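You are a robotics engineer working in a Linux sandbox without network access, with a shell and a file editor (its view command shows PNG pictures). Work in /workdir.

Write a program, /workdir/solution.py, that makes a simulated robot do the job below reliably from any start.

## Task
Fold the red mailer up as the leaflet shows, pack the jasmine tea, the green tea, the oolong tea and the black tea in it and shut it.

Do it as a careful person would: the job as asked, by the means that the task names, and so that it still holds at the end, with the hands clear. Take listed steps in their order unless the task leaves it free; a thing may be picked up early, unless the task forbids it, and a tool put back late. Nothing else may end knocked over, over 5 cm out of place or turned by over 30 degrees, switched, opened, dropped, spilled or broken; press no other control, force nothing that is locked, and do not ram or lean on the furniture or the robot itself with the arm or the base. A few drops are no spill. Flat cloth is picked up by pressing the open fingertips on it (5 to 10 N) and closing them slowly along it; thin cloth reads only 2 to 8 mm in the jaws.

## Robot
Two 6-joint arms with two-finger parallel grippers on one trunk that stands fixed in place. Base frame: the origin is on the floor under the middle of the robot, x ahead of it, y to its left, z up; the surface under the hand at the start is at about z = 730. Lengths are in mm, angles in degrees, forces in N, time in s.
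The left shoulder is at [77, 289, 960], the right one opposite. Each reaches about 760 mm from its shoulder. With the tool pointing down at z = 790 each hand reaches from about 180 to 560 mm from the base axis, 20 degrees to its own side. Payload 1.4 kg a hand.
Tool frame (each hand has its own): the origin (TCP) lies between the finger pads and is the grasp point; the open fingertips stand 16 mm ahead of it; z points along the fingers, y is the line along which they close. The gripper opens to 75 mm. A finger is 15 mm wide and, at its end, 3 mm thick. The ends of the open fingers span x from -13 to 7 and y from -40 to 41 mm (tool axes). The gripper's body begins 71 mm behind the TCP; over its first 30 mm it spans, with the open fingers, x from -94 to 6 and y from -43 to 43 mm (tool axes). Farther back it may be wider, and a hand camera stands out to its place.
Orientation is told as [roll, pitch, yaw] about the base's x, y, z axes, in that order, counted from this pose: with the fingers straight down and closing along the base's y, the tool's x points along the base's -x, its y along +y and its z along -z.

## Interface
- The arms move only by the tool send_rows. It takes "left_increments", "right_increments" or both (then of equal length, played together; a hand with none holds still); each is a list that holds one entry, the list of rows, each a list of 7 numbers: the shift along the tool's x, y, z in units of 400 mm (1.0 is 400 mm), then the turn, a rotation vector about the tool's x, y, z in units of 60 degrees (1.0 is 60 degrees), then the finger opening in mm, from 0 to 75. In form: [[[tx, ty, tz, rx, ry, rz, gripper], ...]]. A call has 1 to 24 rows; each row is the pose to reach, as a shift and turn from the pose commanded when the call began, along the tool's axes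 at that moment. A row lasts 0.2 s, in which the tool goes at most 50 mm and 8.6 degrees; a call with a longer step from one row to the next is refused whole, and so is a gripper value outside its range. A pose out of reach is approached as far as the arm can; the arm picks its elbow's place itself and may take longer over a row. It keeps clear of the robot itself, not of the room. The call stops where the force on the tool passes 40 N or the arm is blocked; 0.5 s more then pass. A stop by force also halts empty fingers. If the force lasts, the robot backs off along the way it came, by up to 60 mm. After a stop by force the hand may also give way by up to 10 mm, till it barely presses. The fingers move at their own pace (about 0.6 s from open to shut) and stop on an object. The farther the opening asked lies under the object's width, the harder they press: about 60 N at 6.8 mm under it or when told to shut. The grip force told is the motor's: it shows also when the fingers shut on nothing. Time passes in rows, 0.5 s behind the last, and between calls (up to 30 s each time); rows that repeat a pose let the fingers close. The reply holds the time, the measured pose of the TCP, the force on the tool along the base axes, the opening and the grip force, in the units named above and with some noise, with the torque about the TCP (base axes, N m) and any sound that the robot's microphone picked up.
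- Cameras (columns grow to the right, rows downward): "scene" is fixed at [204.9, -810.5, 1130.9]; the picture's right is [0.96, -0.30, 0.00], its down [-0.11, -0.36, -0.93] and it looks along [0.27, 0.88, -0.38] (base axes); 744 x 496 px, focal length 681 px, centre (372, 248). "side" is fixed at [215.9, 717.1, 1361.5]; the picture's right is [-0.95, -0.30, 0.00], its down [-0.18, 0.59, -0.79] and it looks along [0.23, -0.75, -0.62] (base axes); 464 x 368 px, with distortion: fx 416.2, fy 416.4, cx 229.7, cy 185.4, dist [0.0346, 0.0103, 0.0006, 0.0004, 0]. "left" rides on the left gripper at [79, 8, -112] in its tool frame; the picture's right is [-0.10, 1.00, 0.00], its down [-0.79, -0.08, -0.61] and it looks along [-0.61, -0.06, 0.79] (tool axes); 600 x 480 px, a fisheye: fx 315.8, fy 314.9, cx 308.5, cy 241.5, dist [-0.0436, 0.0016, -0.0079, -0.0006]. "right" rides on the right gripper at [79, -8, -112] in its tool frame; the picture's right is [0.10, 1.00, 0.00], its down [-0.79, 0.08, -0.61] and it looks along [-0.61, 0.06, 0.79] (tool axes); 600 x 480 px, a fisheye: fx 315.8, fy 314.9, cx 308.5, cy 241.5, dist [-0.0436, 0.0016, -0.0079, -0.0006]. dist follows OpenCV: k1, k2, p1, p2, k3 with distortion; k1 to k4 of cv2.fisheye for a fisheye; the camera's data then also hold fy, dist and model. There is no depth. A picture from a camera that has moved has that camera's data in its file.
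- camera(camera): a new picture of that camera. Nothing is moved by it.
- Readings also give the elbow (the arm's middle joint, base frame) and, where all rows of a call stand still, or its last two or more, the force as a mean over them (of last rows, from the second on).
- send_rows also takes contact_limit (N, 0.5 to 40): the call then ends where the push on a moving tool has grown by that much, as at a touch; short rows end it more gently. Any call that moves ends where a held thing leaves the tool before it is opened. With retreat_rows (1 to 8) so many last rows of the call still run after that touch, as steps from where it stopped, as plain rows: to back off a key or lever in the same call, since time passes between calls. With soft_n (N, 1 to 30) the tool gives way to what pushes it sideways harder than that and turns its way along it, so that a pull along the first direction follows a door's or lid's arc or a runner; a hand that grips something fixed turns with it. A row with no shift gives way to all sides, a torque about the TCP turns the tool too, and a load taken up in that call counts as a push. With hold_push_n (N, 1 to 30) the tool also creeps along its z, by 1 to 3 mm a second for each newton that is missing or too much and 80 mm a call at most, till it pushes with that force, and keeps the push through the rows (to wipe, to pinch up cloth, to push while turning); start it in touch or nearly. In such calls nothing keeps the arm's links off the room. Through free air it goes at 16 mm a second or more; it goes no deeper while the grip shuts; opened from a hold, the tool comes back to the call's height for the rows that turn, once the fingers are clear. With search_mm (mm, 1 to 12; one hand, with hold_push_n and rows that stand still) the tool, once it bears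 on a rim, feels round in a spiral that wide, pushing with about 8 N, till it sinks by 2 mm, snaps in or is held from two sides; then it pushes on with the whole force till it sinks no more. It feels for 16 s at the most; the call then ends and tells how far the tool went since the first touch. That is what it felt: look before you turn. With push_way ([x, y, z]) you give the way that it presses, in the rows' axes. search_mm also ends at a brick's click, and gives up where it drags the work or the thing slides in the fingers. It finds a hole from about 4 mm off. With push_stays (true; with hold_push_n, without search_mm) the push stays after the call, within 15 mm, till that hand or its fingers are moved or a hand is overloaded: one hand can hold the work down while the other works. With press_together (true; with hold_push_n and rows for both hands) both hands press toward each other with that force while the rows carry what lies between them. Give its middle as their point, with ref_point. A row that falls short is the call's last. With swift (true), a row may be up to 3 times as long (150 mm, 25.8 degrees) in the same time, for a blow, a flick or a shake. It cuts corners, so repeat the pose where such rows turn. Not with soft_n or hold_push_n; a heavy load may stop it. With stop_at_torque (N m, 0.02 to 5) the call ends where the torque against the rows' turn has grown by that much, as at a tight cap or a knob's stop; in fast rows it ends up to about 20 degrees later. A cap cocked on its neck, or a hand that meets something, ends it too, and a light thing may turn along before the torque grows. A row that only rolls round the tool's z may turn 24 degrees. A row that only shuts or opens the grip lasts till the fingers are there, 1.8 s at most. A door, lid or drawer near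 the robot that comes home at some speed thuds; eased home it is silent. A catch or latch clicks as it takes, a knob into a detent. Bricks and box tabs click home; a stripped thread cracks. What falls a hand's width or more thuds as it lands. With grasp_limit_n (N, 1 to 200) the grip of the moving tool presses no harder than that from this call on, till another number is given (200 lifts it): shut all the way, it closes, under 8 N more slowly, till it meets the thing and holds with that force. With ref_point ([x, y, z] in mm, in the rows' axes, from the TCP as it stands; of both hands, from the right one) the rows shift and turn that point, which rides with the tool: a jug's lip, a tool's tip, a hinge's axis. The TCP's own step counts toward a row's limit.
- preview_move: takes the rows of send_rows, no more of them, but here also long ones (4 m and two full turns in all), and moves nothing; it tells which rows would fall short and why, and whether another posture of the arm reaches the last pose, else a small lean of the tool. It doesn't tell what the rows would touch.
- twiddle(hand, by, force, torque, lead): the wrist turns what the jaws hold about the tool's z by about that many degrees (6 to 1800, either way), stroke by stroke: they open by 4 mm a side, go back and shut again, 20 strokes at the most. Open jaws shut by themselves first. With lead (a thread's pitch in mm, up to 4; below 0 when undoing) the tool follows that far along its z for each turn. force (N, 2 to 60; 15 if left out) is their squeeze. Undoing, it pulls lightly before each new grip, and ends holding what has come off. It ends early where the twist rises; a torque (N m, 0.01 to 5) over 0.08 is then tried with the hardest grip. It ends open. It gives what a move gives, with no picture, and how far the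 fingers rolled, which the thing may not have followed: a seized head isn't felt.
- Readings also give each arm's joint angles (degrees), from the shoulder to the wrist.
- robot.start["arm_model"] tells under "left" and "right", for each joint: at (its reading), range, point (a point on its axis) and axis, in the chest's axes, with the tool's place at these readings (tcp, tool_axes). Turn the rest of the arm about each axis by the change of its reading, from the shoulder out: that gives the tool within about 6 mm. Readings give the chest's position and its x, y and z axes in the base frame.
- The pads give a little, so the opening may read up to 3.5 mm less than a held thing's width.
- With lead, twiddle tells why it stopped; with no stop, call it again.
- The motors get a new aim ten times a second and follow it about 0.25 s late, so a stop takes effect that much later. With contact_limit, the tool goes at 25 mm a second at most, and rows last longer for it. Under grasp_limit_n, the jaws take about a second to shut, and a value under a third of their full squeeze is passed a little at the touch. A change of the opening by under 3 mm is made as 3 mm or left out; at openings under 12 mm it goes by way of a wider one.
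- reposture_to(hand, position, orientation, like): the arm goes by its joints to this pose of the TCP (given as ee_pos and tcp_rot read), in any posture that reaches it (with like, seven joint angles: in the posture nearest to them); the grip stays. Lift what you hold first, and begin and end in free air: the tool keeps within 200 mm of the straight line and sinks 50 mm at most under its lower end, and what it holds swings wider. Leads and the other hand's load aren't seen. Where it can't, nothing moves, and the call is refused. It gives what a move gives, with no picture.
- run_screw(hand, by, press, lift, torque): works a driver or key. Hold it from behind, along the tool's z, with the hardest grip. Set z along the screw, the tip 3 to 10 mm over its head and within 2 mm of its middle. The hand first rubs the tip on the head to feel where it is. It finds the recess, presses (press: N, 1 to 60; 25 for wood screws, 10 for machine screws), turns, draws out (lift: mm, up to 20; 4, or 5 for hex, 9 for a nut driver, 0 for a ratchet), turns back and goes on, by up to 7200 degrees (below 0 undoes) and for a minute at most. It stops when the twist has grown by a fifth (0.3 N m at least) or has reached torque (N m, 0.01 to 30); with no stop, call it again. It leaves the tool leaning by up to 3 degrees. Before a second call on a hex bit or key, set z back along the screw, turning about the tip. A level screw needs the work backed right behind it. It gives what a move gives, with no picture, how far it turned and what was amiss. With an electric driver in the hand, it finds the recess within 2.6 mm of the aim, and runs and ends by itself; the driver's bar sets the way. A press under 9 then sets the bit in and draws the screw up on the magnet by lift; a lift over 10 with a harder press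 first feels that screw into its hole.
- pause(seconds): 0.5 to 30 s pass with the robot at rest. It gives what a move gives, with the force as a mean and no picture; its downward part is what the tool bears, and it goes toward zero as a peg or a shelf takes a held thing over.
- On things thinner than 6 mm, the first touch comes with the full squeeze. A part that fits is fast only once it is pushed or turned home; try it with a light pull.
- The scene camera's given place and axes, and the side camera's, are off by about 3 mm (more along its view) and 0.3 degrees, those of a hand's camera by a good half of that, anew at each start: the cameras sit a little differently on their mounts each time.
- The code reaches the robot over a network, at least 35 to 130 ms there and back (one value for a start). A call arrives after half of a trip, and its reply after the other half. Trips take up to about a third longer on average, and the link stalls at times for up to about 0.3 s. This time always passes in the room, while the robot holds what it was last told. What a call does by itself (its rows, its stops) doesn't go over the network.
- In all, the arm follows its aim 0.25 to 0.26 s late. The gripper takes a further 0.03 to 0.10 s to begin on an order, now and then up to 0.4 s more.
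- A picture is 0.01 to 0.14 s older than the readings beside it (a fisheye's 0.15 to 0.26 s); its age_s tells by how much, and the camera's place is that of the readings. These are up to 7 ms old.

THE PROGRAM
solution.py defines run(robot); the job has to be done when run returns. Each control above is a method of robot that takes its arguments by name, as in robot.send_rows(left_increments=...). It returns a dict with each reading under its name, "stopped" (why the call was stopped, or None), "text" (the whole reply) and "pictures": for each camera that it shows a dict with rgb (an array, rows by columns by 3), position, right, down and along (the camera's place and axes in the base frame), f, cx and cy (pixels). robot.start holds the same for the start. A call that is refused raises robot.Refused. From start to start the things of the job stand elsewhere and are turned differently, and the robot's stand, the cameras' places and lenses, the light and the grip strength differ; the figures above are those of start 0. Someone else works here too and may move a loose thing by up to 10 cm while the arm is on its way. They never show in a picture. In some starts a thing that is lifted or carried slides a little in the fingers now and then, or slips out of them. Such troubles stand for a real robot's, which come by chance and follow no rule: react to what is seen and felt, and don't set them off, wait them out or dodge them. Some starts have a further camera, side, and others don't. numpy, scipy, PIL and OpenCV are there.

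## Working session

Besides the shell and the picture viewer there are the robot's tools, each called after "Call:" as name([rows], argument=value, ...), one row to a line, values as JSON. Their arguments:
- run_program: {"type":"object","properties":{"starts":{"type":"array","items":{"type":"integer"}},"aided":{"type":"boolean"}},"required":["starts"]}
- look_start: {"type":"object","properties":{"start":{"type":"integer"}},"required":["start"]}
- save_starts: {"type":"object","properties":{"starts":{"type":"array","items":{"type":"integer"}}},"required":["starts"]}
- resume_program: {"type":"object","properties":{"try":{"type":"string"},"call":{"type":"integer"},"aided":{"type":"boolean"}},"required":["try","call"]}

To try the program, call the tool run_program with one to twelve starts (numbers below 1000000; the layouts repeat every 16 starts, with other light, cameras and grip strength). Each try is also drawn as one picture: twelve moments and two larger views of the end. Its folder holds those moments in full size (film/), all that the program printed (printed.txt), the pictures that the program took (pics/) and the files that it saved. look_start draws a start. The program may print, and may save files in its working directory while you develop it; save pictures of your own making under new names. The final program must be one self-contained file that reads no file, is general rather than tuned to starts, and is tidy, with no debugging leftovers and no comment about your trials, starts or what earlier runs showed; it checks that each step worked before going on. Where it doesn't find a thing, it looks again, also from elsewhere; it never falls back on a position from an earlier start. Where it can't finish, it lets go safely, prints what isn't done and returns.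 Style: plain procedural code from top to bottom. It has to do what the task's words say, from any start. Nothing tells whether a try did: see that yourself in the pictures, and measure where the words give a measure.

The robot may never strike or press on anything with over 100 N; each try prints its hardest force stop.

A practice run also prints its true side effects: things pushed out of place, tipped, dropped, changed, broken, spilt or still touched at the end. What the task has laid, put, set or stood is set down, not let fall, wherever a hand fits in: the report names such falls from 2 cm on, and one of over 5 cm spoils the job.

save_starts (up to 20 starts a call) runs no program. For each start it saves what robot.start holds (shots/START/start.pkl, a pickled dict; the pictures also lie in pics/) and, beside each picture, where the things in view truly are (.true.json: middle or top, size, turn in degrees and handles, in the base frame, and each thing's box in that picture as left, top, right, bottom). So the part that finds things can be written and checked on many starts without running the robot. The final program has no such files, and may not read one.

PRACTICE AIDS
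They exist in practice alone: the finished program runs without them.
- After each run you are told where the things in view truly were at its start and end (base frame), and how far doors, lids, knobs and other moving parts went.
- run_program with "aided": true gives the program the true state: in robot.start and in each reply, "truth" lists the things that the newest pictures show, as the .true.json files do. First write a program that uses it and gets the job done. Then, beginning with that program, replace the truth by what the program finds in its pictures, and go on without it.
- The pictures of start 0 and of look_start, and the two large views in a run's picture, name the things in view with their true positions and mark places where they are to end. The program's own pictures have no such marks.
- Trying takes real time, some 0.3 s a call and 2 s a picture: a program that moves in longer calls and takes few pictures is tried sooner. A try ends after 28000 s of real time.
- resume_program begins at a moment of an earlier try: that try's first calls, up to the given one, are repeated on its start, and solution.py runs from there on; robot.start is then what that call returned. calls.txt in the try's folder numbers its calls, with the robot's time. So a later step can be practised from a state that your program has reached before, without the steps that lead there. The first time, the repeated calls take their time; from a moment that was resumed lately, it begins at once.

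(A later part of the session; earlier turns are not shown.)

```bash
cd /workdir; cat src/e_job.py
```

```text
# ---------------------------------------------------------------- basic moves

def bend(name):
    return s.angles.get(name, 0)


def opening(h):
    return s.reply[h + '_finger_gap']


def aimed(h, azimuth, tilt, spin):
    """An attitude given for the left hand, mirrored for the right."""
    return pointing(SIDE[h] * azimuth, tilt, SIDE[h] * spin)


def park(h):
    travel(h, rigid([330, SIDE[h] * 230, 1010], turn(Y, -25) @ turn(X, -SIDE[h] * 10) @ DOWN))


def grip(h, force):
    """Shut the jaws with that force, wait till they stand still, and tell their opening."""
    go(h, s.arm[h].aim, gap=[0], hold=2, grasp_limit_n=force)
    for _ in range(5):
        before = opening(h)
        call('pause', seconds=.5)
        if before - opening(h) < .5:
            break
    return opening(h)


def survey(hands, unsure=None, place=(4, 4, 2)):
    """Look, and bring the mailer's place and the named creases (name: how unsure) up to date."""
    fit = fit_mailer([snap(c) for c in (*s.fixed, *hands)], s.box, s.angles, place, unsure or {}, (1, .3), (12, 8, 6, 4, 3))
    s.box, s.angles = fit.box, fit.angles
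    return fit


def lever_pose(foot, inward, rot, roll, gap, up=0):
    """The hand with its inner fingertip on foot, rolled about that tip so that the outer finger rises."""
    side = np.sign((rot @ DOWN)[:, 1] @ inward)
    return at(np.array([*foot[:2], 2 + up]), turn(np.cross(Z, inward), roll) @ rot, (5, side * gap / 2, 16))


def wrench(h, foot, inward, width, rot, rolls):
    """Crease a flat flap with one hand: a fingertip pins the card at foot and the other finger lifts the flap's edge."""
    side = np.sign((rot @ DOWN)[:, 1] @ inward)
    foot, shift = np.array([*foot, 0.]), np.zeros(3)

    def pose(roll, gap, up=0):
        return lever_pose(foot + shift, inward, rot, roll, gap, up)

    travel(h, pose(0, 72, 25), 72)
    for top in rolls:
        for _ in range(3):
            go(h, pose(-1.6, 72, -1), step=8, gap=[72])
            go(h, pose(-1.6, 72), force=-20 * Z, lever=(2, side * 28, 16), hold=2)
            miss = (tip(h, (5, side * 36, 16)) - foot) * [1, 1, 0]
            if abs(miss @ inward) < 3 and norm(miss) < 9:
                break
            shift -= miss * .8
            go(h, pose(0, 72, 6), force=[np.zeros(3)])
        go(h, pose(-1.6, width), gap=[0], lever=(2, side * 28, 16), hold=5, grasp_limit_n=8)
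        roll = 0
        for wanted in (top / 2, top):
            gap = opening(h)
            if gap > .55 * width:
                roll = wanted
                go(h, pose(roll, gap), lever=(5, side * gap / 2, 16), hold=0)
        trace('top', h, (5, side * (opening(h) / 2 + 1), 16))
        go(h, pose(roll, 72, 3), gap=[72], force=np.zeros(3), hold=2)
        shift -= miss * .8
        go(h, pose(0, 72, 6), hold=0)
    go(h, pose(-10, 72, 55), hold=2)


def sprung(most):
    """Where a crease comes to rest after it has been bent that far."""
    return max(0, .58 * (most - 15))


def arc(name, along, radius, keys, point=TIP):
    """Tool poses that lead a point of the tool along a panel's outer face as it turns; keys are (angle, attitude)."""
    _, p, d, _ = PANELS[name]
    spot = np.array([*p, -1.]) + np.array([*d, 0]) * radius + np.abs([d[1], d[0], 0]) * along
    poses, forces = [], []
    for (a, A), (b, B) in zip(keys, keys[1:]):
        count = int(max(abs(b - a) / 11, np.degrees(norm(rotvec(A.T @ B))) / 6)) + 1
        for t in np.arange(len(poses) > 0, count + 1) / count:
            angle = a + (b - a) * t
            C = carried(name, {**s.angles, name: angle})
            spring = max(0, angle - max(bend(name), sprung(max(k for k, _ in keys) if b < a else angle)))
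            poses.append(at(apply(C, spot), A @ unrotvec(rotvec(A.T @ B) * t), point))
            forces.append(s.box[:3, :3] @ C[:3, 2] * CREASE[name.split()[-1]] * spring / radius)
    return poses, forces


def push(h, poses, forces, point=TIP, hold=0):
    """Lead a point of the tool along poses with these forces, while a hand that holds the mailer braces against them."""
    plans, other = {h: plan(h, poses, forces=forces, lever=point, hold=hold)}, s.arm[OTHER[h]]
    if other.holds:
        pushes = [(apply(M, point), force * [1, 1, 0]) for M, force in zip(poses, forces)]
        plans[OTHER[h]] = plan(OTHER[h], [other.aim] * len(poses), hold=hold, against=pushes)
    play(plans)


def overfold(h, name, along, radius, keys, point=TIP):
    """Push a panel over with a fingertip, far enough for its crease to stay upright, and let it come back."""
    poses, forces = arc(name, along, radius, keys, point)
    top = int(np.argmax(norm(forces, axis=1))) + 1
    push(h, poses[:top], forces[:top], point, hold=1)
    trace('over', h, point)
    push(h, poses[top:], forces[top:], point)
    s.angles[name] = max(bend(name), sprung(max(k for k, _ in keys)))


def sweep(h, name, along, radius, table):
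    """Bring the shut fingers behind a flap from its free edge and overfold it; the table holds (angle, *attitude)."""
    angles, attitudes = zip(*[(row[0], aimed(h, *row[1:])) for row in table])
    start = max(angles[0], min(bend(name), 80) - 20)
    k = max(1, np.searchsorted(angles[:np.argmax(angles)], start + 1))
    first = between(rigid(0, attitudes[k - 1]), rigid(0, attitudes[k]), (start - angles[k - 1]) / (angles[k] - angles[k - 1]))
    keys = [(start, first[:3, :3]), *zip(angles[k:], attitudes[k:])]
    inside, outside = (arc(name, along, r, keys)[0][0] for r in (radius, 62))
    travel(h, backed(outside, 10, 10), 0)
    go(h, outside, inside, step=12)
    overfold(h, name, along, radius, keys)
    go(h, backed(s.arm[h].aim, 55, 10), force=np.zeros(3), hold=2)


def mixed(first, last, t):
    return {n: first.get(n, 0) * (1 - t) + last.get(n, first.get(n, 0)) * t for n in {**first, **last}}


def clear_of_table(M, gap, height=8):
    """The tool pose M, lifted so far that the open hand keeps that height above the table."""
    balls = hand_balls(gap)
    return backed(M, up=max(0, s.table + height - (apply(M, balls[:, :3])[:, 2] - balls[:, 3]).min()))


def take(h, name, G, angles=None, way=None, gap=30, force=40):
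    """Bring the open jaws round a panel, along the fingers or from the given way, and grip it with its creases at angles."""
    angles = {**s.angles, **(angles or {})}
    M = s.box @ carried(name, angles) @ G
    inside = clear_of_table(M, gap)
    outside = backed(inside, 40) if way is None else rigid(s.box[:3, :3] @ way) @ inside
    travel(h, backed(outside, up=15), gap)
    go(h, backed(outside, up=3), inside, step=10, hold=2)
    grip(h, force)
    go(h, M, hold=1)
    trace('took', h)
    if not .7 < opening(h) < 12:
        raise Trouble(f'the {h} hand has missed the {name}')
    s.angles = angles
    s.arm[h].holds = name, G


def held_path(h, angles, box, count):
    name, G = s.arm[h].holds
    return [between(s.box, box, t) @ carried(name, mixed(s.angles, angles, t)) @ G for t in np.arange(1, count + 1) / count]


def swing(hands, angles, box=None, hold=1, down=0):
    """Bend creases to these angles, and slide the mailer to box, by the panels that the hands hold."""
    box = s.box if box is None else box
    count = int(max(sum(abs(v - bend(n)) for n, v in angles.items()) / 7, *np.divide(apart(s.box, box), (20, 4)))) + 1
    play({h: plan(h, held_path(h, angles, box, count), forces=[-Z * down], hold=hold, lever=(0, 0, 0)) for h in hands})
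    s.box = box
    s.angles.update(angles)
    trace('swung', hands[0])


def anchor(h, force=9):
    """Press the side that the hand holds down on the table."""
    go(h, s.arm[h].aim, force=-Z * force, lever=(2, 0, 42), hold=2)


def regrip(h, G, force):
    """Loosen the jaws, turn them on the panel to the grasp G and grip again."""
    name = s.arm[h].holds[0]
    s.arm[h].holds = None
    go(h, s.arm[h].aim, gap=[14], hold=0)
    B = s.box @ carried(name, s.angles) @ G
    shift = rigid(TIP)
    follow(h, [between(s.arm[h].aim @ shift, B @ shift, t) @ inv(shift) for t in np.arange(1, 9) / 8])
    if grip(h, force) < .7:
        raise Trouble(f'the {h} hand has lost the {name}')
    s.arm[h].holds = name, G


def let_go(h, gap=30, back=45, up=10):
    """Stop pushing, open the jaws and draw them back."""
    a = s.arm[h]
    a.holds = None
    if a.force.any():
        go(h, a.aim, force=np.zeros(3), hold=1)
    go(h, a.aim, gap=[gap], hold=0)
    go(h, backed(a.aim, back, up), step=15, hold=1)


def trace(*what):
    pass
```

```bash
cd /workdir; cat src/f_steps.py
```

```text
# ---------------------------------------------------------------- finding things

def find_and_calibrate():
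    s.box, _ = find_blank([snap(c, s.robot.start['pictures'][c]) for c in s.fixed])
    for h in HANDS:
        park(h)
    views = [snap(c) for c in s.fixed]
    s.box = fit_mailer(views, find_blank(views)[0], {}, (10, 10, 4), {}, (3, .3), (12, 8, 6, 6)).box
    for c in s.fixed:
        sight(c)
    middle = apply(s.box, [50, 0, 0])
    shift = np.clip((middle - [440, 0, 0]) * [.6, .6, 0], [-35, -70, 0], [25, 70, 0])
    for h in HANDS:
        for x, y, z, yaw, pitch, lean in ((430, 150, 860, -10, 15, 40), (440, 60, 830, 10, 20, 0), (400, -20, 820, 45, 40, 5),
                                          (330, 60, 830, 95, 5, 0), (430, 70, 810, 90, 42, -5), (450, 140, 810, 30, 0, 25)):
            poses = [at(shift * k + [x, SIDE[h] * y, z], attitude(h, yaw, pitch, lean), frame=np.eye(4)) for k in (1, .5, 0)]
            travel(h, max(poses, key=lambda M: min(ease(h, [M]), 10)), 60, hold=3)
            if sight(h) and len(s.sightings) % 2 == 0:
                calibrate()
        park(h)
    worst = calibrate()
    trace(f'calibrated {len(s.sightings)} {worst:.1f} {s.box[:3, 3]} {heading(s.box):.1f}')


def find_teas(names):
    for h in HANDS:
        travel(h, rigid([335, SIDE[h] * 300, 920], turn(Y, -3) @ DOWN), 75, hold=3)
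    views = [snap(c) for c in (*s.fixed, *HANDS)]
    for name in names:
        s.teas[name], quality = find_tea(name, views, (450, 0, s.table), (280, 520))
        trace(f'{name} {s.teas[name][:2, 3]} {heading(s.teas[name]):.0f} {quality:.2f}')
    for h in HANDS:
        park(h)


# ---------------------------------------------------------------- the teas

def tea_grasp(yaw, pitch, lean=0):
    """The tool across a tea's width, in the tea's frame."""
    return at([0, 0, 5], turn(Z, yaw) @ turn(Y, -pitch) @ turn(X, lean), frame=np.eye(4))


def crowding(name, place):
    """How unwelcome a place is for a tea because of the other teas."""
    return sum(max(0, 100 - norm((place - M)[:2, 3])) / 3 for n, M in s.teas.items() if n != name)


def plan_tea(name, goals, pitches):
    """The hand, grasp and goal that serve best to move a tea; goals are (place, how unwelcome)."""
    place, best = s.teas[name], (-99,)
    for h, yaw, pitch, lean in product(HANDS, (90, -90), pitches, (0, 10, -10, 20, -20)):
        unhandy = abs(pitch - pitches[0]) / 15 + abs(lean) / 3 + 2 * (SIDE[h] * place[1, 3] < 0)
        if 14 - unhandy > best[0]:
            G, level = tea_grasp(yaw, pitch, lean), tea_grasp(yaw, pitch)
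            pick = min(ease(h, [place @ G, backed(place @ G, 35, 25)], 72, name), 14)
            for goal, unwelcome in goals:
                if pick - unhandy - unwelcome > best[0]:
                    goal = goal @ rigid(0, turn(Z, -yaw))
                    score = min(pick, ease(h, [goal @ level, backed(goal @ level, 30)], 56, name)) - unhandy - unwelcome
                    best = max(best, (score, h, G, level, goal), key=lambda b: b[0])
    trace(f'plan {name} {best[0]:.0f} {best[1:2]}')
    return best


def move_tea(name, goals, pitches=(15, 0, 30, 42), height=35):
    """Pick a tea up and set it down on the best of the goals, whose x axes give the way of its long side."""
    for _ in range(4):
        score, *choice = plan_tea(name, goals, pitches)
        if score < -6:
            raise Trouble(f'the {name} is out of reach')
        h, G, level, goal = choice
        park(OTHER[h])
        travel(h, backed(s.teas[name] @ G, 35, 25), 72, hold=3)
        place, quality = find_tea(name, [snap(h)], s.teas[name][:3, 3], (130, 130))
        place = place @ rigid(0, turn(Z, 180 * (abs(wrap(heading(place) - heading(s.teas[name]))) > 90)))
        moved, s.teas[name] = apart(place, s.teas[name]), place
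        trace(f'close {name} {place[:2, 3]} {heading(place):.0f} {quality:.2f} {moved[0]:.0f}')
        if moved[0] < 20 and moved[1] < 15:
            break
    a = s.arm[h]
    go(h, backed(place @ G, 30, 5), place @ G, step=10, hold=2)
    if not 38 < grip(h, 10) < 52:
        raise Trouble(f'the {h} hand has missed the {name}')
    trace('tea', h)
    del s.teas[name]
    a.holds = name, level
    go(h, backed(a.aim, up=40), step=15)
    M = goal @ level
    travel(h, backed(M, height / 3, height), hold=3)
    trace('above', h)
    go(h, backed(M, 3, height / 3), backed(M, up=8), step=10, hold=1)
    go(h, backed(M, up=-1), step=3, hold=2)
    trace('down', h)
    a.holds, s.teas[name] = None, goal
    go(h, a.aim, gap=[54], hold=0)
    go(h, backed(a.aim, 6, height / 2), backed(a.aim, height / 3, height), step=15, hold=1)


def station(y, heading, x=405):
    return on_table(x, y, heading)


def work_room():
    """A map, 4 mm to the pixel, of how far each spot of the table is from where the mailer and the hands will go."""
    mask = np.ones((240, 360), np.uint8)
    blank = [panel[3] for panel in PANELS.values()]
    left, right, wing, walls = ([(u0, v0), (u1, v0), (u1, v1), (u0, v1)] for u0, u1, v0, v1 in (
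        (-30, 40, 200, 248), (-30, 40, -248, -200), (150, 225, 130, 215), (-115, 115, -190, 190)))
    first, second = station(40, 6, s.work_x), station(45, 18, s.work_x)
    uses = [(dragged(first, t), blank + [left if s.first == L else right]) for t in np.linspace(0, 1, 15)] + [(first, [left, right]), (second, blank + [wing])]
    for box, shapes in uses + [(station(*p), [walls]) for p in ((35, 10), (-10, 20), (35, -13), (-25, 14))]:
        for shape in shapes:
            points = apply(box, np.c_[shape, np.zeros(len(shape))])
            cv2.fillPoly(mask, [np.int32((points[:, 1::-1] + [720, 0]) * 4)], 0, shift=4)
    return cv2.distanceTransform(mask, cv2.DIST_L2, 5) * 4


def tea_outline(place):
    return apply(place, [(x, y, 0) for x in (-23, 0, 23) for y in (-35, 0, 35)])


def make_room():
    """Move the teas that lie where the folding needs room a little aside."""
    blank = apply(s.box, RIM_POINT)
    s.far = max(640, blank[:, 0].max() + 10)
    s.work_x = np.clip(s.far - 285, 355, 372)
    teas, s.teas = s.teas, {}
    s.first = max(HANDS, key=lambda side: min(plan_lift(side)[0], plan_drag(side, station(40, 6, s.work_x))[0] / 4) + 3 * SIDE[side])
    s.teas = teas
    known = np.vstack([blank] + [tea_outline(place) for place in s.teas.values()])
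    low, high = known.min(0), known.max(0)
    free = work_room()

    def clearance(place):
        i = np.clip((tea_outline(place)[:, :2] + [0, 720]) / 4 + .5, 0, [239, 359]).astype(int)
        return free[i[:, 0], i[:, 1]].min()

    for name in sorted(s.teas, key=lambda n: clearance(s.teas[n])):
        place = s.teas[name]
        if clearance(place) < 8:
            goals = []
            for x in np.arange(max(low[0] + 40, 270), high[0] - 30, 15):
                for y in np.arange(low[1] + 14, 480, 15):
                    goal = on_table(x, y, np.degrees(np.arctan2(y - 300, x - 60)) * (y > 0))
                    goals.append((goal, norm((goal - place)[:2, 3]) / 100 + max(0, 20 - clearance(goal @ rigid(0, turn(Z, 90)))) / 2 + crowding(name, goal)))
            goals = sorted(goals, key=lambda g: g[1])[:40:4]
            move_tea(name, [(goal, unwelcome - goals[0][1]) for goal, unwelcome in goals])


# ---------------------------------------------------------------- the folding

def hold(h, place):
    """The hand takes its own side of the mailer, the other lets go, and the mailer is slid to place and pressed down."""
    other = OTHER[h]

    def slide(k, goal):
        if max(np.divide(apart(s.box, goal), (12, 4))) > 1:
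            if not s.arm[OTHER[k]].holds:
                park(OTHER[k])
            swing([k], {}, goal, down=2)

    if not s.arm[h].holds:
        if h in s.latched:
            name, G = 'floor', at([0, SIDE[h] * 89, 35], turn(Y, -35), frame=np.eye(4))
        else:
            name, G = h + ' inner', grasp(h + ' inner', -10, 30, 25)
        if s.arm[other].holds and s.arm[other].holds[0].endswith('inner'):
            grips = {h: (name, G), other: s.arm[other].holds}
            slide(other, max((between(s.box, place, t) for t in (0, .25, .5, .75, 1)), key=lambda box: min(
                10, *(ease(k, [backed(box @ carried(n, s.angles) @ K, 40, 15)]) for k, (n, K) in grips.items()))))
            anchor(other)
        travel(h, backed(s.box @ carried(name, s.angles) @ G, 40, 15), 30, hold=3)
        survey([h], {} if h in s.latched else {name: 6})
        take(h, name, G, force=20 if h in s.latched else 40)
    if s.arm[other].holds:
        let_go(other)
    slide(h, place)
    anchor(h)


def plan_lift(side):
    """The hand and attitude that serve best to give the flat inner wall of a side its first bend."""
    g, options = SIDE[side], []
    for h in HANDS:
        for yaw in (0, 180):
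            for pitch in (25, 17, 33, 10, 41):
                rot = turn(Z, yaw) @ turn(Y, -pitch)
                poses = [lever_pose((0, g * 151), -g * Y, rot, *k) for k in ((-10, 72, 55), (0, 72), (23, 56), (46, 44))]
                options.append((min(ease(h, poses, 72), 14) - abs(pitch - 25) / 8 - 2 * (h != side), h, rot))
    return max(options, key=lambda o: o[0])


def dragged(goal, t):
    """The mailer's place part way to goal; a wide turn is made mostly before it comes near the robot."""
    shifted = between(s.box, goal, t ** 2 if apart(s.box, goal)[1] > 75 else t)
    return rigid(shifted[:3, 3], between(s.box, goal, t)[:3, :3])


def plan_drag(side, goal):
    """The hand and grasp that bring the mailer farthest toward goal by a side's inner wall, and how far that is."""
    g, name = SIDE[side], side + ' inner'
    grasps = [(h, grasp(name, 0, 27, slant * toe, toe), abs(slant - 22) / 8 + 3 * (h != side))
              for h in HANDS for toe in (1, -1) for slant in (25, 12, 38, 0)]

    def holding(h, G, t, angle, gap=5):
        M = dragged(goal, t) @ carried(name, {name: angle}) @ G
        return ease(h, [M] if gap == 5 else [backed(rigid(dragged(goal, t)[:3, 1] * g * 36 * (angle < 50)) @ M, 40 * (angle > 50), 20)], gap)

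    options = []
    for h, G, unhandy in grasps:
        least, way = holding(h, G, 0, 48 if bend(name) < 45 else 68, 36), 0
        for t in np.linspace(0, 1, 11):
            here = min(least, holding(h, G, t, 80))
            if here < 6:
                break
            least, way = here, t
        curl = 0 if side in s.curled else np.clip(max(holding(h, G, t, 135) for t in (0, way)), 0, 14)
        options.append((way * 30 + min(least, 14) + curl - unhandy, h, G, way))
    score, h, G, way = max(options, key=lambda o: o[0])
    if way < 1:
        way = max((min(10, holding(h, G, t, 58, 30), max(min(holding(k, K, t, 68, 36), holding(k, K, min(t + .3, 1), 80))
                                                         for k, K, _ in grasps)), t) for t in np.arange(0, way + .01, .1))[1]
    curl = max((min(holding(h, G, t, 135), 14), t) for t in (0, way))
    return score, h, G, way, None if curl[0] < 5 or side in s.curled else curl[1]


def free_hand(h):
    if s.arm[h].holds:
        let_go(h)
    if not s.arm[OTHER[h]].holds:
        park(OTHER[h])


def curl_side(side):
    """Bend the inner wall of a side up, bring the mailer to the middle by it and crease it well."""
    g, name = SIDE[side], side + ' inner'
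    goal = station(40, 6, s.work_x)
    if bend(name) < 20:
        score, h, rot = plan_lift(side)
        trace(f'lift {side} {h} {score:.0f}')
        free_hand(h)
        wrench(h, (0, g * 151), -g * Y, 62, rot, (46, 46))
        s.angles[name] = 30
        survey([h], {name: 15, side + ' top': 2})
    for _ in range(4):
        score, h, G, way, curl = plan_drag(side, goal)
        trace(f'take {side} {h} {score:.0f} {way:.1f} {curl}')
        free_hand(h)
        if bend(name) < 45:
            take(h, name, G, {name: 48}, (0, g * 36, 0), 36)
        else:
            take(h, name, G, {name: bend(name) + 10}, gap=40)
        if s.arm[OTHER[h]].holds:
            let_go(OTHER[h])
            park(OTHER[h])
        swing([h], {name: 80}, hold=0)
        for t, place in [(t, dragged(goal, t)) for t in np.linspace(0, way, int(apart(s.box, goal)[1] / 30) + 2)]:
            if t:
                swing([h], {}, place)
            if curl is not None and t >= curl:
                swing([h], {side + ' top': 55})
                swing([h], {side + ' top': 0}, hold=0)
                s.curled.add(side)
                curl = None
        swing([h], {name: 58})
        if way < 1 or h != side:
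            let_go(h)
            s.angles[name] = 58 if side in s.curled else 38
        survey(HANDS, {name: 10}, (8, 8, 4))
        if way == 1 and side in s.curled:
            return
    raise Trouble('the mailer could not be brought to the middle')


def raise_back():
    """Crease the left wing, and by it crank the back wall far over."""
    wing = 'left wing'
    hold(R, station(45, 18, s.work_x))
    rots = [turn(Y, -pitch) for pitch in (32, 38, 44)]
    rot = max(rots, key=lambda r: min(ease(L, [lever_pose((180, 75), -Y, r, *k) for k in ((0, 72), (42, 44))], 72), 10))
    travel(L, lever_pose((180, 75), -Y, rot, -10, 72, 55), 72, hold=3)
    survey([L])
    wrench(L, (180, 75), -Y, 57, rot, (42, 42))
    s.angles[wing] = 27
    survey([L], {wing: 10})
    take(L, wing, grasp(wing, 182, 25, -15), {wing: 48}, (0, 36, 0), 36)
    swing([L], {'back': 30, wing: 30})
    swing([L], {'back': 70, wing: 8})
    swing(HANDS, {}, station(-12, 20, 402))
    anchor(R)
    regrip(L, grasp(wing, 187, 22, -58), 50)
    swing([L], {'back': 110, wing: 3})
    swing([L], {'back': 142, wing: 0})
    swing([L], {'back': 76, wing: -4})
    let_go(L, back=60)
    s.angles.update({'back': 66, wing: 10})
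    survey([L], {'back': 10, 'lid': 4, wing: 8})


def raise_front():
    """Crease the front wall, push it over, and press it down hard enough for it to stand upright."""
    hold(R, station(35, 10, 402))
    rot = attitude(L, 90, 25)
    travel(L, lever_pose((-50, 50), X, rot, -10, 72, 55), 72, hold=3)
    survey([L], {'back': 3})
    wrench(L, (-50, 50), X, 64, rot, (24, 34, 34))
    s.angles['front'] = 22
    survey([L], {'front': 15})
    rot, point = attitude(L, 90, 20, -25), (2, -18, 16)
    travel(L, at([-130, 40, 25], rot, point), 36)
    go(L, at([-120, 40, 9], rot, point), step=10)
    overfold(L, 'front', 40, 45, [(11, rot), (90, rot), (155, attitude(L, 90, 20, -10)), (100, rot)], point)
    go(L, backed(s.arm[L].aim, 40, 30), force=np.zeros(3), hold=2)
    s.angles['front'] = 73
    survey([L], {'front': 10})
    A, B = aimed(L, 0, 30, -90), aimed(L, 0, 10, -90)
    poses, forces = arc('front', 30, 50, [(62, A), (100, A), (143, B)])
    travel(L, backed(poses[0], 15, 15), 0)
    go(L, poses[0], step=10)
    push(L, poses, forces)
    go(L, arc('front', 30, 50, [(140, B), (158, B)])[0][-1], force=s.box[:3, :3] @ [.3, 0, -.95] * 26, step=4, lever=TIP, hold=11)
    trace('forced', L)
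    go(L, poses[-1], force=forces[-1], lever=TIP, step=5, hold=0)
    push(L, poses[:1:-1], np.zeros((len(poses) - 2, 3)))
    go(L, backed(s.arm[L].aim, 30, 20), hold=2)
    s.angles.update({'front': 88, 'left front ear': -25, 'right front ear': -25})
    survey([L], {'front': 6, 'left front ear': 10, 'right front ear': 10, 'back': 3})


def fold_front_ear(h):
    name = h + ' front ear'
    sweep(h, name, -85, 35, [(-46, -10, 15, -85), (20, -45, 45, -105), (90, -100, 40, -95), (168, -110, 40, -95), (110, -100, 40, -95)])
    s.angles['front'] -= 12
    survey([h], {name: 10, 'front': 8})


def fold_back_ear(h, table):
    name = h + ' back ear'
    sweep(h, name, 87, 36, table)
    s.angles['back'] -= 12 * (bend(name) > 70)
    survey([h], {name: 10, 'back': 8})


def right_front(h):
    """Push the front wall upright again."""
    rot = aimed(h, 0, 30, -90)
    keys = [(min(62, bend('front') - 8), rot), (96, rot), (78, rot)]
    first = arc('front', SIDE[h] * 40, 45, keys)[0][0]
    travel(h, backed(first, 15, 15), 0)
    go(h, first, step=10)
    overfold(h, 'front', SIDE[h] * 40, 45, keys)
    s.angles['front'] = 89
    go(h, backed(s.arm[h].aim, 30, 40), force=np.zeros(3), hold=2)


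def astride(h, v, z, tilt, u=34, point=TIP):
    return at([u, SIDE[h] * v, z], turn(X, -SIDE[h] * tilt) @ turn(Y, -54), point)


def raise_side(h):
    """Carry the outer wall of a side upright once, so that it stays raised."""
    if not s.arm[h].holds:
        take(h, h + ' inner', grasp(h + ' inner', -10, 30, 25))
    for outer, inner in ((30, 45), (60, 28), (94, 12), (50, 45)):
        swing([h], {h + ' outer': outer, h + ' inner': inner}, hold=0)
    let_go(h, back=25, up=28)
    s.angles.update({h + ' outer': 38, h + ' inner': 52})


def roll_side(h):
    """Scoop the side up between the open jaws, roll its inner wall in over the ears and rock it home."""
    travel(h, astride(h, 186, 54, 50, 34), 48, hold=3)
    survey([h], {h + ' outer': 8, h + ' inner': 8, 'front': 4, 'back': 4})
    for v, z, tilt, gap in ((160, 59, 50, 48), (130, 68, 50, 48), (103, 68, 48, 50), (74, 62, 45, 52), (73, 50, 31, 46),
                            (74, 42, 17, 39), (76.5, 36, 6, 32), (84.5, 31, 0, 15)):
        go(h, astride(h, v, z, tilt), gap=gap, step=10, hold=0)
        trace(str((v, z)), h)
        if tilt == 45 and not s.latched:
            swing([OTHER[h]], {'back': 89}, down=6)


def latch(h):
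    """Press the ridge of a side down with the gripper's throat till both tabs click into the floor.
    Rolled outward, the inner fingertip holds the tabs over their slots; rolling back lets the ridge sink."""
    heard, force = s.heard, 28

    def pose(roll, z=62):
        return astride(h, 86, z, -roll, -42, THROAT)

    go(h, pose(8, 68), step=4, lever=THROAT)
    for _ in range(9):
        go(h, pose(14), force=-Z * 5, hold=2)
        follow(h, [pose(14)] * 3, forces=-Z * force, hold=2)
        force += 3 * (s.reply[h + '_wrist_force'][2] < 31)
        follow(h, [pose(roll) for roll in range(13, 6, -1)])
        trace(str(force), h, THROAT)
        if s.heard >= heard + 2:
            s.latched.add(h)
            break
    go(h, pose(5, 64), force=np.zeros(3))
    go(h, astride(h, 89, 72, 0, -42, THROAT), gap=[30], hold=0)
    go(h, backed(s.arm[h].aim, up=45), hold=2)
    s.angles.update({h + ' outer': 90, h + ' top': 85, h + ' inner': 95, h + ' front ear': 90, h + ' back ear': 90})
    survey([h], {'front': 4, 'back': 4})
    if h not in s.latched:
        raise Trouble(f'the {h} wall has not clicked home')


def fold_ears():
    hold(R, station(-10, 20, 400))
    survey([L], {'back': 3})
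    fold_front_ear(L)
    fold_back_ear(L, [(-18, -150, 45, 90), (30, -90, 45, 30), (90, -45, 40, 35), (168, -10, 50, 20), (110, -45, 42, 30)])
    hold(L, station(30, -15))
    survey([R], {'back': 3})
    fold_back_ear(R, [(-20, -100, 30, 70), (30, -75, 40, 40), (90, -60, 40, 20), (112, -55, 40, 17), (70, -62, 40, 25)])
    fold_front_ear(R)
    right_front(R)


def left_wall():
    hold(L, station(38, -12, 408))
    survey([R], {'right back ear': 5, 'back': 5, 'front': 4})
    take(R, 'right back ear', grasp('right back ear', 90, 34, -36))
    swing([R], {'back': 77}, down=6)
    raise_side(L)
    roll_side(L)
    latch(L)


def right_wall():
    hold(L, station(-25, 14))
    survey([R], {'right back ear': 5, 'back': 4})
    sweep(R, 'right back ear', 97, 36, [(0, -50, 46, -95), (168, -50, 46, -95), (110, -50, 46, -95)])
    survey([R], {'right back ear': 8, 'back': 4})
    raise_side(R)
    roll_side(R)
    let_go(L)
    park(L)
    latch(R)


def pack():
    hold(R, station(0, 0))
    let_go(R)
    survey(HANDS, {'back': 2, 'lid': 3})
    stacks = {1: 0, -1: 0}
    while len(s.packed) < 4:
        g = min(stacks, key=stacks.get)
        name = max((n for n in s.teas if n not in s.packed), key=lambda n: g * s.teas[n][1, 3])
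        slot = [(s.box @ rigid([1, g * 31, 2 + 20 * stacks[g]]), 0)]
        if plan_tea(name, slot, [36])[0] < 6:
            spots = [on_table(x, np.sign(s.teas[name][1, 3]) * y, 0) for x in (380, 440, 500) for y in (200, 260)]
            move_tea(name, [(spot, crowding(name, spot)) for spot in spots])
        move_tea(name, slot, [36], 66 - 16 * stacks[g])
        stacks[g] += 1
        s.packed.add(name)
```

```bash
cd /workdir; cat src/d_see.py; cat dev.py; cat tmp/geo2.py; cat solution.py
```

```text
# ---------------------------------------------------------------- seeing

def lens(picture, slope):
    """Distance from the picture's centre, in focal lengths, of a ray at this angle from the axis."""
    k = picture.get('dist')
    if picture.get('model') == 'fisheye':
        t = slope ** 2
        return slope * (1 + t * (k[0] + t * (k[1] + t * (k[2] + t * k[3]))))
    r = np.tan(np.minimum(slope, 1.2))
    return r if k is None else r * (1 + r ** 2 * (k[0] + r ** 2 * (k[1] + r ** 2 * k[4])))


def project(picture, camera, points):
    q = (points - camera[:3, 3]) @ camera[:3, :3]
    r = np.hypot(q[..., 0], q[..., 1]) + 1e-9
    scale = lens(picture, np.minimum(np.arctan2(r, q[..., 2]), 1.5)) / r
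    return q[..., :2] * scale[..., None] * [picture['f'], picture.get('fy', picture['f'])] + [picture['cx'], picture['cy']]


def sample(image, pixels, outside=0):
    pixels = np.clip(pixels, -50, 2000).astype(np.float32)
    return cv2.remap(image, pixels[..., 0], pixels[..., 1], cv2.INTER_LINEAR, borderValue=outside)


def in_view(picture, pixels):
    height, width = picture['rgb'].shape[:2]
    inside = (pixels > 6).all(-1) & (pixels < [width - 7, height - 7]).all(-1)
    return inside & ((norm(pixels - [picture['cx'], picture['cy']], axis=-1) < 290) | (picture.get('model') != 'fisheye'))


def hidden(eye, points, balls, margin):
    """Which of the points the balls hide from the eye."""
    ray = points - eye
    length = norm(ray, axis=1)[:, None]
    centre = balls[:, :3] - eye
    along = ray / length @ centre.T
    near = norm(centre, axis=1)
    size = balls[:, 3] * 1.3 + margin + near * .02
    return ((near > size + 25) & (along > 0) & (along < length + balls[:, 3]) & (near ** 2 - along ** 2 < size ** 2)).any(1)


def snap(name, picture=None):
    """A picture with its camera's true pose, its redness, and the balls of the arms that may hide things."""
    picture = picture or call('camera', camera=name)['pictures'][name]
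    rgb = picture['rgb'].astype(np.float32)
    red, green = rgb[..., 0], rgb[..., 1]
    camera = tool(name) @ s.arm[name].mount if name in HANDS else s.fixed[name]
    return SimpleNamespace(name=name, picture=picture, camera=camera, rgb=rgb, strength=red - 1.2 * green,
                           red=np.clip(((red - green) / (red + green + 8) - .2) / .22, 0, 1),
                           balls=np.vstack([balls_now(h) for h in HANDS]))


def cast(eye, rays, folds):
    """How far each ray runs (in lengths of itself) till it meets card; all in the mailer's frame."""
    origin = ((eye - folds[:, :3, 3])[:, None] @ folds[:, :3, :3])
    way = rays[None] @ folds[:, :3, :3]
    run = (1 - origin[..., 2]) / np.where(np.abs(way[..., 2]) < 1e-9, 1e-9, way[..., 2])
    i = np.clip(origin[..., :2] + way[..., :2] * run[..., None] + 450.5, 0, 899).astype(int)
    met = (LABEL[i[..., 0], i[..., 1]] == np.arange(len(folds))[:, None]) & (run > 0)
    return np.where(met, run, np.inf).min(0)


def rim_in(folds, panel, points):
    return np.einsum('nij,nj->ni', folds[panel, :3, :3], points) + folds[panel, :3, 3]


def visible_rims(view, camera, box, folds):
    """The rim points that this view should show, as outlines against the background or as cut edges before other card."""
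    local = inv(box) @ camera
    eye, axes = local[:3, 3], folds[RIM_PANEL, :3, :3]
    place = rim_in(folds, RIM_PANEL, RIM_POINT)
    ray = place - eye
    depth = norm(ray, axis=1)[:, None]
    outward = np.einsum('nij,nj->ni', axes, RIM_NORMAL)
    across = np.cross(ray, np.cross(outward, axes[:, :, 2]))
    across /= norm(across, axis=1)[:, None] + 1e-9
    across *= np.where((across * outward).sum(1) < 0, -1, 1)[:, None] * depth / view.picture['f']
    facing = -(ray * axes[:, :, 2]).sum(1) / depth[:, 0]
    behind = np.minimum(cast(eye, ray + 4 * across, folds), cast(eye, ray + 8 * across, folds))
    seen = (cast(eye, ray, folds) > 1 - 3 / depth[:, 0]) & in_view(view.picture, project(view.picture, local, place))
    seen &= ~hidden(camera[:3, 3], apply(box, place), view.balls, 2)
    outline = seen & np.isinf(behind) & np.isfinite(cast(eye, ray - 4 * across, folds))
    ridge = seen & ~outline & RIM_CUT & (behind > 1 + 8 / depth[:, 0]) & (-(ray * outward).sum(1) > .4 * depth[:, 0])
    ridge &= depth[:, 0] < 1.1 * view.picture['f']
    k = np.flatnonzero(outline | ridge)
    points = RIM_POINT[k] + (np.sign(facing[k]) * outline[k])[:, None] * Z
    pixels = project(view.picture, local, rim_in(folds, RIM_PANEL[k], points))
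    along = project(view.picture, local, place[k] + np.cross(outward, axes[:, :, 2])[k]) - project(view.picture, local, place[k])
    normal = along[:, ::-1] * [1, -1] / (norm(along, axis=1)[:, None] + 1e-9)
    normal *= np.sign(((project(view.picture, local, place[k] + across[k]) - project(view.picture, local, place[k])) * normal).sum(1))[:, None]
    return SimpleNamespace(panel=RIM_PANEL[k], points=points, pixels=pixels, normal=normal, ridge=ridge[k],
                           spacing=np.minimum(1, norm(along, axis=1)))


def match_rims(view, rims, reach):
    """Search up to reach pixels across each rim for where it really is."""
    steps = np.arange(-reach - 3, reach + 3.1, .5)
    across = rims.pixels[:, None] + rims.normal[:, None] * steps[None, :, None]
    red, strength = sample(view.red, across), sample(view.strength, across)
    inside, outside = strength[:, :-12], strength[:, 12:]
    drop = (strength[:, 4:-8] - strength[:, 8:-4]) / (np.abs(inside) + 10) * red[:, :-12] * (1 - np.minimum(red[:, 10:-2], red[:, 12:]))
    dip = (np.minimum(inside, outside) - strength[:, 6:-6]) / (np.abs(inside + outside) / 2 + 10) * red[:, :-12] * red[:, 12:]
    score = np.where(rims.ridge[:, None], dip, drop)
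    best = (score * np.exp(-.5 * (steps[6:-6] / reach) ** 2)).argmax(1)
    rows = np.arange(len(best))
    near = np.clip(best[:, None] + np.arange(-2, 3), 0, score.shape[1] - 1)
    weight = np.maximum(score[rows[:, None], near], 0) ** 2 + 1e-9
    rims.found = score[rows, best] > .14
    rims.target = rims.pixels + rims.normal * ((steps[6:-6][near] * weight).sum(1) / weight.sum(1))[:, None]


def fit_mailer(views, box, angles, place_sd, angle_sd, camera_sd, reaches):
    """Fit the mailer's place, the named crease angles and a small error of each camera to the rims in the pictures."""
    names = list(angle_sd)
    sd = np.r_[place_sd, [angle_sd[n] for n in names], np.tile(np.repeat(camera_sd, 3) * np.repeat([1, np.pi / 180], 3), len(views))]
    shared = 3 + len(names)

    def state(x):
        x = x * sd
        return (rigid([x[0], x[1], 0]) @ box @ rigid([0, 0, 0], turn(Z, x[2])),
                {**angles, **{n: angles.get(n, 0) + d for n, d in zip(names, x[3:])}},
                [v.camera @ twist(x[shared + 6 * i:shared + 6 * i + 6]) for i, v in enumerate(views)])

    def misses(x):
        place, bent, cameras = state(x)
        folds = folded(bent)
        return np.concatenate([((project(v.picture, inv(place) @ c, rim_in(folds, r.panel, r.points)) - r.target) * r.normal).sum(1)
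                               for v, c, r in zip(views, cameras, rims)])

    x = np.zeros(len(sd))
    for reach in reaches:
        place, bent, cameras = state(x)
        rims = [visible_rims(v, c, place, folded(bent)) for v, c in zip(views, cameras)]
        scale = np.concatenate([np.full(len(r.panel), reach if v.name in HANDS else max(3, reach / 2)) for v, r in zip(views, rims)])
        if len(scale) < 10:
            return SimpleNamespace(box=box, angles=angles, cameras=cameras, quality=0, count=0, cov=np.diag(sd ** 2), sd=angle_sd, agree={})
        for v, r in zip(views, rims):
            r.found, r.target = np.zeros(0, bool), np.zeros((0, 2))
            if len(r.panel):
                match_rims(v, r, reach if v.name in HANDS else max(3, reach // 2))
        found, spacing, panel = (np.concatenate([getattr(r, key) for r in rims]) for key in ('found', 'spacing', 'panel'))
        e = misses(x)
        J = np.stack([(misses(x + d) - e) / 1e-3 for d in np.eye(len(x)) * 1e-3], 1)
        change = np.zeros(len(x))
        for _ in range(6):
            left = e + J @ change
            weight = found * spacing / ((scale / 3) ** 2 + left ** 2) / 2
            H = J.T @ (J * weight[:, None]) + np.eye(len(x))
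            change = -np.linalg.solve(H, J.T @ (weight * e) + x)
        x = x + change
    place, bent, cameras = state(x)
    good = found & (np.abs(misses(x)) < 2)
    cov = inv(H) * np.outer(sd, sd)
    return SimpleNamespace(box=place, angles=bent, cameras=cameras, quality=good.mean(), count=good.sum(), cov=cov,
                           sd={n: cov[3 + i, 3 + i] ** .5 for i, n in enumerate(names)},
                           agree={n: (good[panel == k].sum(), (panel == k).sum()) for k, n in enumerate(NAMES)})


def top_view(view, image, corner, shape, step):
    """An image of a view laid out on a level grid that begins at corner; NaN where the view does not show it."""
    grid = corner + step * np.stack([*np.indices(shape), np.zeros(shape)], -1)
    pixels = project(view.picture, view.camera, grid)
    out = sample(image, pixels)
    coarse = grid[::3, ::3]
    covered = hidden(view.camera[:3, 3], coarse.reshape(-1, 3), view.balls, 4).reshape(coarse.shape[:2])
    out[~in_view(view.picture, pixels) | covered.repeat(3, 0).repeat(3, 1)[:shape[0], :shape[1]]] = np.nan
    return out


def find_blank(views):
    """The place of the flat blank that explains most of the red in the views, and the share of it that is seen."""
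    votes = np.array([top_view(v, v.red * 2 - 1, (0, -720, s.table), (240, 360), 4) for v in views])
    votes = (np.nansum(votes, 0) / np.maximum(1, np.isfinite(votes).sum(0))).astype(np.float32)
    shape = (LABEL < 255) - .7 * ((LABEL == 255) & (FAR.min(0) < 24))
    best = (-1, None)
    for angle in range(0, 360, 4):
        offsets = np.stack(np.meshgrid(*[np.arange(-80, 81.) * 4] * 2, indexing='ij'), -1) @ turn(Z, angle)[:2, :2]
        i = np.clip(offsets + 450.5, 0, 899).astype(int)
        score = cv2.filter2D(votes, -1, shape[i[..., 0], i[..., 1]].astype(np.float32), borderType=cv2.BORDER_CONSTANT)[45:165]
        row, column = np.unravel_index(score.argmax(), score.shape)
        if score.max() > best[0]:
            best = (score.max(), on_table((row + 45) * 4, column * 4 - 720, angle))
    return best[1], best[0] * 16 / np.abs(shape).sum()


def tint(rgb):
    """Red and blue against green, and brightness, as logarithms."""
    r, g, b = np.moveaxis(np.log(rgb + 6), -1, 0)
    return np.stack([r - g, b - g, g], -1)


def tea_likeness(view, name):
    """For each pixel, how much it looks like the top of that tea rather than like the table or anything else."""
    if not hasattr(view, 'tint'):
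        view.tint = tint(cv2.GaussianBlur(view.rgb, (0, 0), .8))
        wood = top_view(view, view.tint, (250, -320, s.table), (55, 100), 8).reshape(-1, 3)
        wood = wood[(wood[:, 0] - wood[:, 1] > .2) & (wood[:, 0] > 0) & (wood[:, 0] < .45) & (wood[:, 2] > 3.9)]
        view.tint -= np.median(wood, 0) if len(wood) > 30 else (.17, -.31, 4.8)
        view.tint[..., 2] = np.maximum(view.tint[..., 2], -1.3)
    tea, table = (np.exp(-.5 * (((view.tint - mean) / spread) ** 2).sum(-1)) for mean, spread in (TEA_TINT[name], TABLE_TINT))
    return (tea / (tea + table + .04)).astype(np.float32)


def match_tea(name, views, middle, span, step, yaws):
    """The best place for a tea within span of middle (a point under it), and how well it fits there, from 0 to 1."""
    pad, half = int(90 / step), np.array(span) // step
    corner = middle + [*(-(pad + half) * step), TEA[2]]
    maps = [top_view(v, tea_likeness(v, name), corner, 2 * (pad + half) + 1, step) for v in views]
    best = (-9, None)
    for yaw in yaws:
        outline = (TEA[:2] / 2 * [(1, 1), (-1, 1), (-1, -1), (1, -1)]) @ turn(Z, yaw)[:2, :2].T
        total, seen = 0, 0
        for view, likeness in zip(views, maps):
            toward = view.camera[:3, 3] - middle
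            top, whole = np.zeros((2, 2 * pad + 1, 2 * pad + 1), np.uint8)
            for mask, points in ((top, outline), (whole, np.vstack([outline, outline + toward[:2] * TEA[2] / toward[2]]))):
                cv2.fillConvexPoly(mask, cv2.convexHull(np.int32((points[:, ::-1] / step + pad) * 16)), 1, shift=4)
            ring = (cv2.distanceTransform(1 - whole, cv2.DIST_L2, 3) * step < 13) & (whole == 0)
            weight = np.float32(top / top.sum() - ring / ring.sum())
            total += cv2.matchTemplate(np.nan_to_num(likeness - .5), weight, cv2.TM_CCORR)
            seen += cv2.matchTemplate(np.float32(np.isfinite(likeness)), np.abs(weight) / 2, cv2.TM_CCORR)
        score = total / np.maximum(seen, .8) * (1 - .25 * np.exp(-seen))
        i = np.unravel_index(score.argmax(), score.shape)
        if score[i] > best[0]:
            best = (score[i], rigid(middle + step * np.array([*(i - half), 0]), turn(Z, yaw)))
    return best[1], best[0]


def find_tea(name, views, middle, span):
    place, _ = match_tea(name, views, np.array(middle, float), span, 4, range(0, 180, 15))
    return match_tea(name, views, place[:3, 3], (12, 12), 1, heading(place) + np.arange(-16, 17, 2))


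def sight(name):
    """Measure where a camera is over the flat blank, for the calibration."""
    view = snap(name)
    known = sum(seen[0] == name for seen in s.sightings) > 1 or name not in HANDS
    fit = fit_mailer([view], s.box, {}, (.01, .01, .01), {}, (10, 4), (16, 10, 6, 4, 3) if known else (44, 36, 28, 20, 14, 10, 6, 4, 3))
    if fit.quality < .7 or fit.count < 70:
        return False
    noise = np.diag(np.repeat([.6, .003], 3) ** 2) + fit.cov[3:, 3:]
    s.sightings.append((name, s.arm[name].q if name in HANDS else camera_pose(view.picture), inv(s.box) @ fit.cameras[0],
                        inv(np.linalg.cholesky(noise))))
    return True


def calibrate():
    """Joint offsets, base and camera mount of each arm, the fixed cameras and the blank's place, from all sightings."""
    sd = np.r_[[.035] * 6, [2] * 3, [.007] * 3, [1.5] * 3, [.003] * 3]

    def model(h, x):
        a, x = s.arm[h], x * sd
        foot = rigid(a.read.points[0])
        return corrected(a.read, x[:6], foot @ twist(x[6:12]) @ inv(foot)), a.told_mount @ twist(x[12:])

    def place(x):
        return rigid(x[36:39]) @ s.box @ rigid([0, 0, 0], turn(Z, x[39]))

    def errors(x):
        models = {L: model(L, x[:18]), R: model(R, x[18:36])}
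        out = [x[:36], x[36:] / 20]
        for name, where, seen, whiten in s.sightings:
            told = forward(models[name][0], where)[0] @ models[name][1] if name in HANDS else where
            D = inv(place(x) @ seen) @ told
            e = np.r_[D[:3, 3], rotvec(D)]
            out.append(whiten @ e if name in HANDS else e / [4, 4, 8, .007, .007, .007])
        return np.concatenate(out)

    x = least_squares(errors, np.zeros(40), loss='soft_l1', f_scale=2, ftol=1e-4).x
    s.box = place(x)
    s.table = s.box[2, 3]
    for h, part in zip(HANDS, (x[:18], x[18:36])):
        a = s.arm[h]
        a.true, a.mount = model(h, part)
        a.aim = forward(a.true, a.aim_q)[0]
    for name, _, seen, _ in s.sightings:
        if name not in HANDS:
            s.fixed[name] = s.box @ seen
    return np.abs(errors(x)[40:]).max()

"development helpers: checkpoints, truth, dry runs"
import pickle,sys,os,time,traceback
import core
from core import *
np.set_printoptions(precision=1,suppress=True,linewidth=200)
s.n=0; s.truth={}; s.dry=False; s.verbose=False
SHORT={'front wall':'front','back wall':'back','tuck flap':'tuck'}
def short(n):
    n=n[len('red mailer '):]
    return SHORT.get(n,n.replace(' wall top',' top').replace(' wall','').replace('lid wing','wing'))
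def take_truth(r):
    for t in r.get('truth') or []: s.truth[t['name']]=t; t['call']=s.n
_call=core.call
def call(name,**kw):
    if s.dry: return None
    s.n+=1
    try: r=_call(name,**kw)
    except Trouble: raise
    take_truth(r)
    if name!='camera':
        for l in r['text'].split('\n'):
            if not (l.startswith(('left_','right_','clock','chest')) or 'allow a turn' in l): print('  !',s.n,l)
    return r
core.call=call
def save(name):
    if s.dry: return
    pickle.dump({k:v for k,v in s.__dict__.items() if k not in('robot','reply','dry','verbose')},open(name+'.pkl','wb')); print('CHECKPOINT',name,'call',s.n)
def load(robot,f):
    s.__dict__.update(pickle.load(open(f,'rb'))); s.robot=robot; s.reply=robot.start
def true_angles(): return {short(n):t['now'] for n,t in s.truth.items() if 'now' in t}
def true_box():
    m=s.truth['red mailer']; return on_table(*m['centre'][:2],m['yaw']+90)
def true_teas(): return {n:rigid([*t['centre'][:2],t['centre'][2]-10],turn(Z,t['yaw'])) for n,t in s.truth.items() if n.endswith(' tea')}
def state(tag=''):
    if s.dry: return print(tag)
    m=s.truth.get('red mailer')
    if m: print(tag,'T',*np.int32(m['centre'][:2]),int(wrap(m['yaw']+90)),m.get('tilt') or '',' '.join('%s%s%d'%(''.join(w[0] for w in short(n).split()) if ' ' in short(n) else short(n),'=' if t['call']==s.n else '~',round(t['now'])) for n,t in s.truth.items() if abs(t.get('now',0))>1 and (t['call']==s.n or s.__dict__.get('stale')) and not any(k in n for k in s.__dict__.get('mute',()))))
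def look(tag,*cams):
    for c in cams or ('scene',): call('camera',camera=c)
    state(tag)
def show(tag,h,point=TIP):
    if s.dry: return
    a=s.arm[h]; M=inv(s.box)@tool(h); A=inv(s.box)@a.aim; t=np.r_[point,1]
    print(tag,h[0],'tip',M[:3]@t,'err',(M-A)[:3]@t,np.degrees(rotvec(M[:3,:3]@A[:3,:3].T)).round(),'F',s.reply[h+'_wrist_force'],'g',s.reply[h+'_finger_gap'],end=' '); state()
def guarded(main):
    def run(robot):
        try: main(robot)
        except Trouble as e: print('ERR',e,[(f.name,f.lineno) for f in traceback.extract_tb(sys.exc_info()[2])][1:]); look('end',L,R,'scene')
    return run
def make_dry():
    s.dry=True
    def send(plans,**kw):
        for h,rows in plans.items():
            a=s.arm[h]; worst={}; m=99; other=balls_now(OTHER[h]); F=folded(s.angles); j3=999
            for r in rows:
                m=min(m,spare(a,r.told)); j3=min(j3,np.degrees(r.q[2]))
                b=arm_balls(a.true,r.q,r.gap)
                for k,v in room(b[b[:,3]>4],other,F).items(): worst[k]=min(worst.get(k,999),v)
            a.q=a.motors=r.q; a.gap=r.gap
            st=[f for f in traceback.extract_stack() if f.name not in('send','follow','go','travel','play')][-2:]
            bad={k:round(v) for k,v in worst.items() if v<{'table':2,'mailer':-4}.get(k,12)}
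            if m<8 or j3<48 or bad or s.verbose: print('   ',*[f'{f.name}:{f.lineno}' for f in st],h,'marg %.0f'%m,np.degrees(r.q).round(),bad)
    core.send=send
    def rest(h,lift=0):
        a=s.arm[h]; a.command=forward(a.read,a.motors)[0]; a.aim,a.aim_q,a.force,a.way,a.lost=tool(h),a.q,np.zeros(3),np.zeros(6),False
    core.rest=rest; globals()['rest']=rest
    s.dry_gap=True

def trace(tag,h=None,point=TIP):
    if s.dry: return
    if h: print(tag,h[0],tip(h,point),'g',s.reply[h+'_finger_gap'],s.reply[h+'_gripper_force'],'F',s.reply[h+'_wrist_force'],end=' ')
    state('' if h else tag)
core.trace=trace
_fit=core.fit_mailer
def fit_mailer(views,box,angles,place_sd,angle_sd,*a):
    fit=_fit(views,box,angles,place_sd,angle_sd,*a)
    if len(s.sightings)>6 and place_sd[0]>1 and 'red mailer' in s.truth:
        T=true_angles(); fresh={short(n) for n,t in s.truth.items() if 'now' in t and t['call']>s.n-len(views)}
        if s.__dict__.get('keep',1): pickle.dump(dict(views=[(v.name,v.picture,v.camera,v.balls) for v in views],box=box,angles=dict(angles),sd=angle_sd,T=T,fresh=fresh,tbox=true_box(),table=s.table),open('sv%03d.pkl'%s.n,'wb'))
        D=inv(true_box())@fit.box
        print('  sv',s.n,'off',D[:2,3].round(),'%.1f'%heading(D),'moved %.0f %.0f'%apart(box,fit.box),'q %.2f n %d'%(fit.quality,fit.count),' '.join('%s %.0f/%.0f%s'%(''.join(w[0] for w in n.split()) if ' ' in n else n,fit.angles.get(n,0),T.get(n,np.nan),'' if n in fresh else '?') for n in angle_sd))
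    return fit
core.fit_mailer=fit_mailer
def steps(robot,names,start=None):
    if start: load(robot,start)
    else: begin(robot)
    for i,n in enumerate(names):
        print('##',n,'call',s.n,'t',s.reply.get('clock')); exec(n,core.__dict__); save('c%d'%s.n)
import sys; sys.path.insert(0,'/workdir')
import pickle,core
from core import *
np.set_printoptions(precision=0,suppress=True,linewidth=200)
def load(f):
    s.__dict__.update(pickle.load(open('/workdir/'+f,'rb')))
def margins(h,poses,angles,gap,other=None,skip=(),minr=4):
    "worst margins along poses; angles: dict or list of dicts"
    a=s.arm[h]; q=None; W={}
    for i,M in enumerate(poses):
        A=angles[i] if isinstance(angles,list) else angles
        g=gap[i] if isinstance(gap,list) else gap
        q=posture(h,M) if q is None else inverse(a.true,M,q)
        if q is None: return {'ik':-99}
        b=arm_balls(a.true,q,g); F=folded(A); d=room(b,np.zeros((1,4)) if other is None else other,F)
        d={k:v for k,v in d.items() if not k.endswith('tea') and k!='mailer'}
        sp=np.degrees(np.minimum(q-a.range[:,0],a.range[:,1]-q))
        for j in range(6): d['j%d'%(j+1)]=sp[j]
        d['reach']=np.degrees(q[2])-40
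        D=card_distance(apply(inv(s.box),b[:,:3]),F)-b[:,3]
        for k,n in enumerate(NAMES):
            d[n]=D[k][b[:,3]>8].min()+8 if n in skip else D[k].min()
        for k,v in d.items(): W[k]=min(W.get(k,999),v)
    return W
def worst(W,n=4): return ' '.join('%s:%.0f'%(k.replace(' ','_'),v) for k,v in sorted(W.items(),key=lambda kv:kv[1])[:n])
def holder(h,M,gap=7): return arm_balls(s.arm[h].true,posture(h,M),gap)
import sys; sys.path.insert(0,'/workdir')
from exp import *
@guarded
def run(robot):
    steps(robot,['s.mute=["left","front"]; right_wall()','s.mute=["e"]; pack()'],'/workdir/runs/094_start6/c350.pkl')
```

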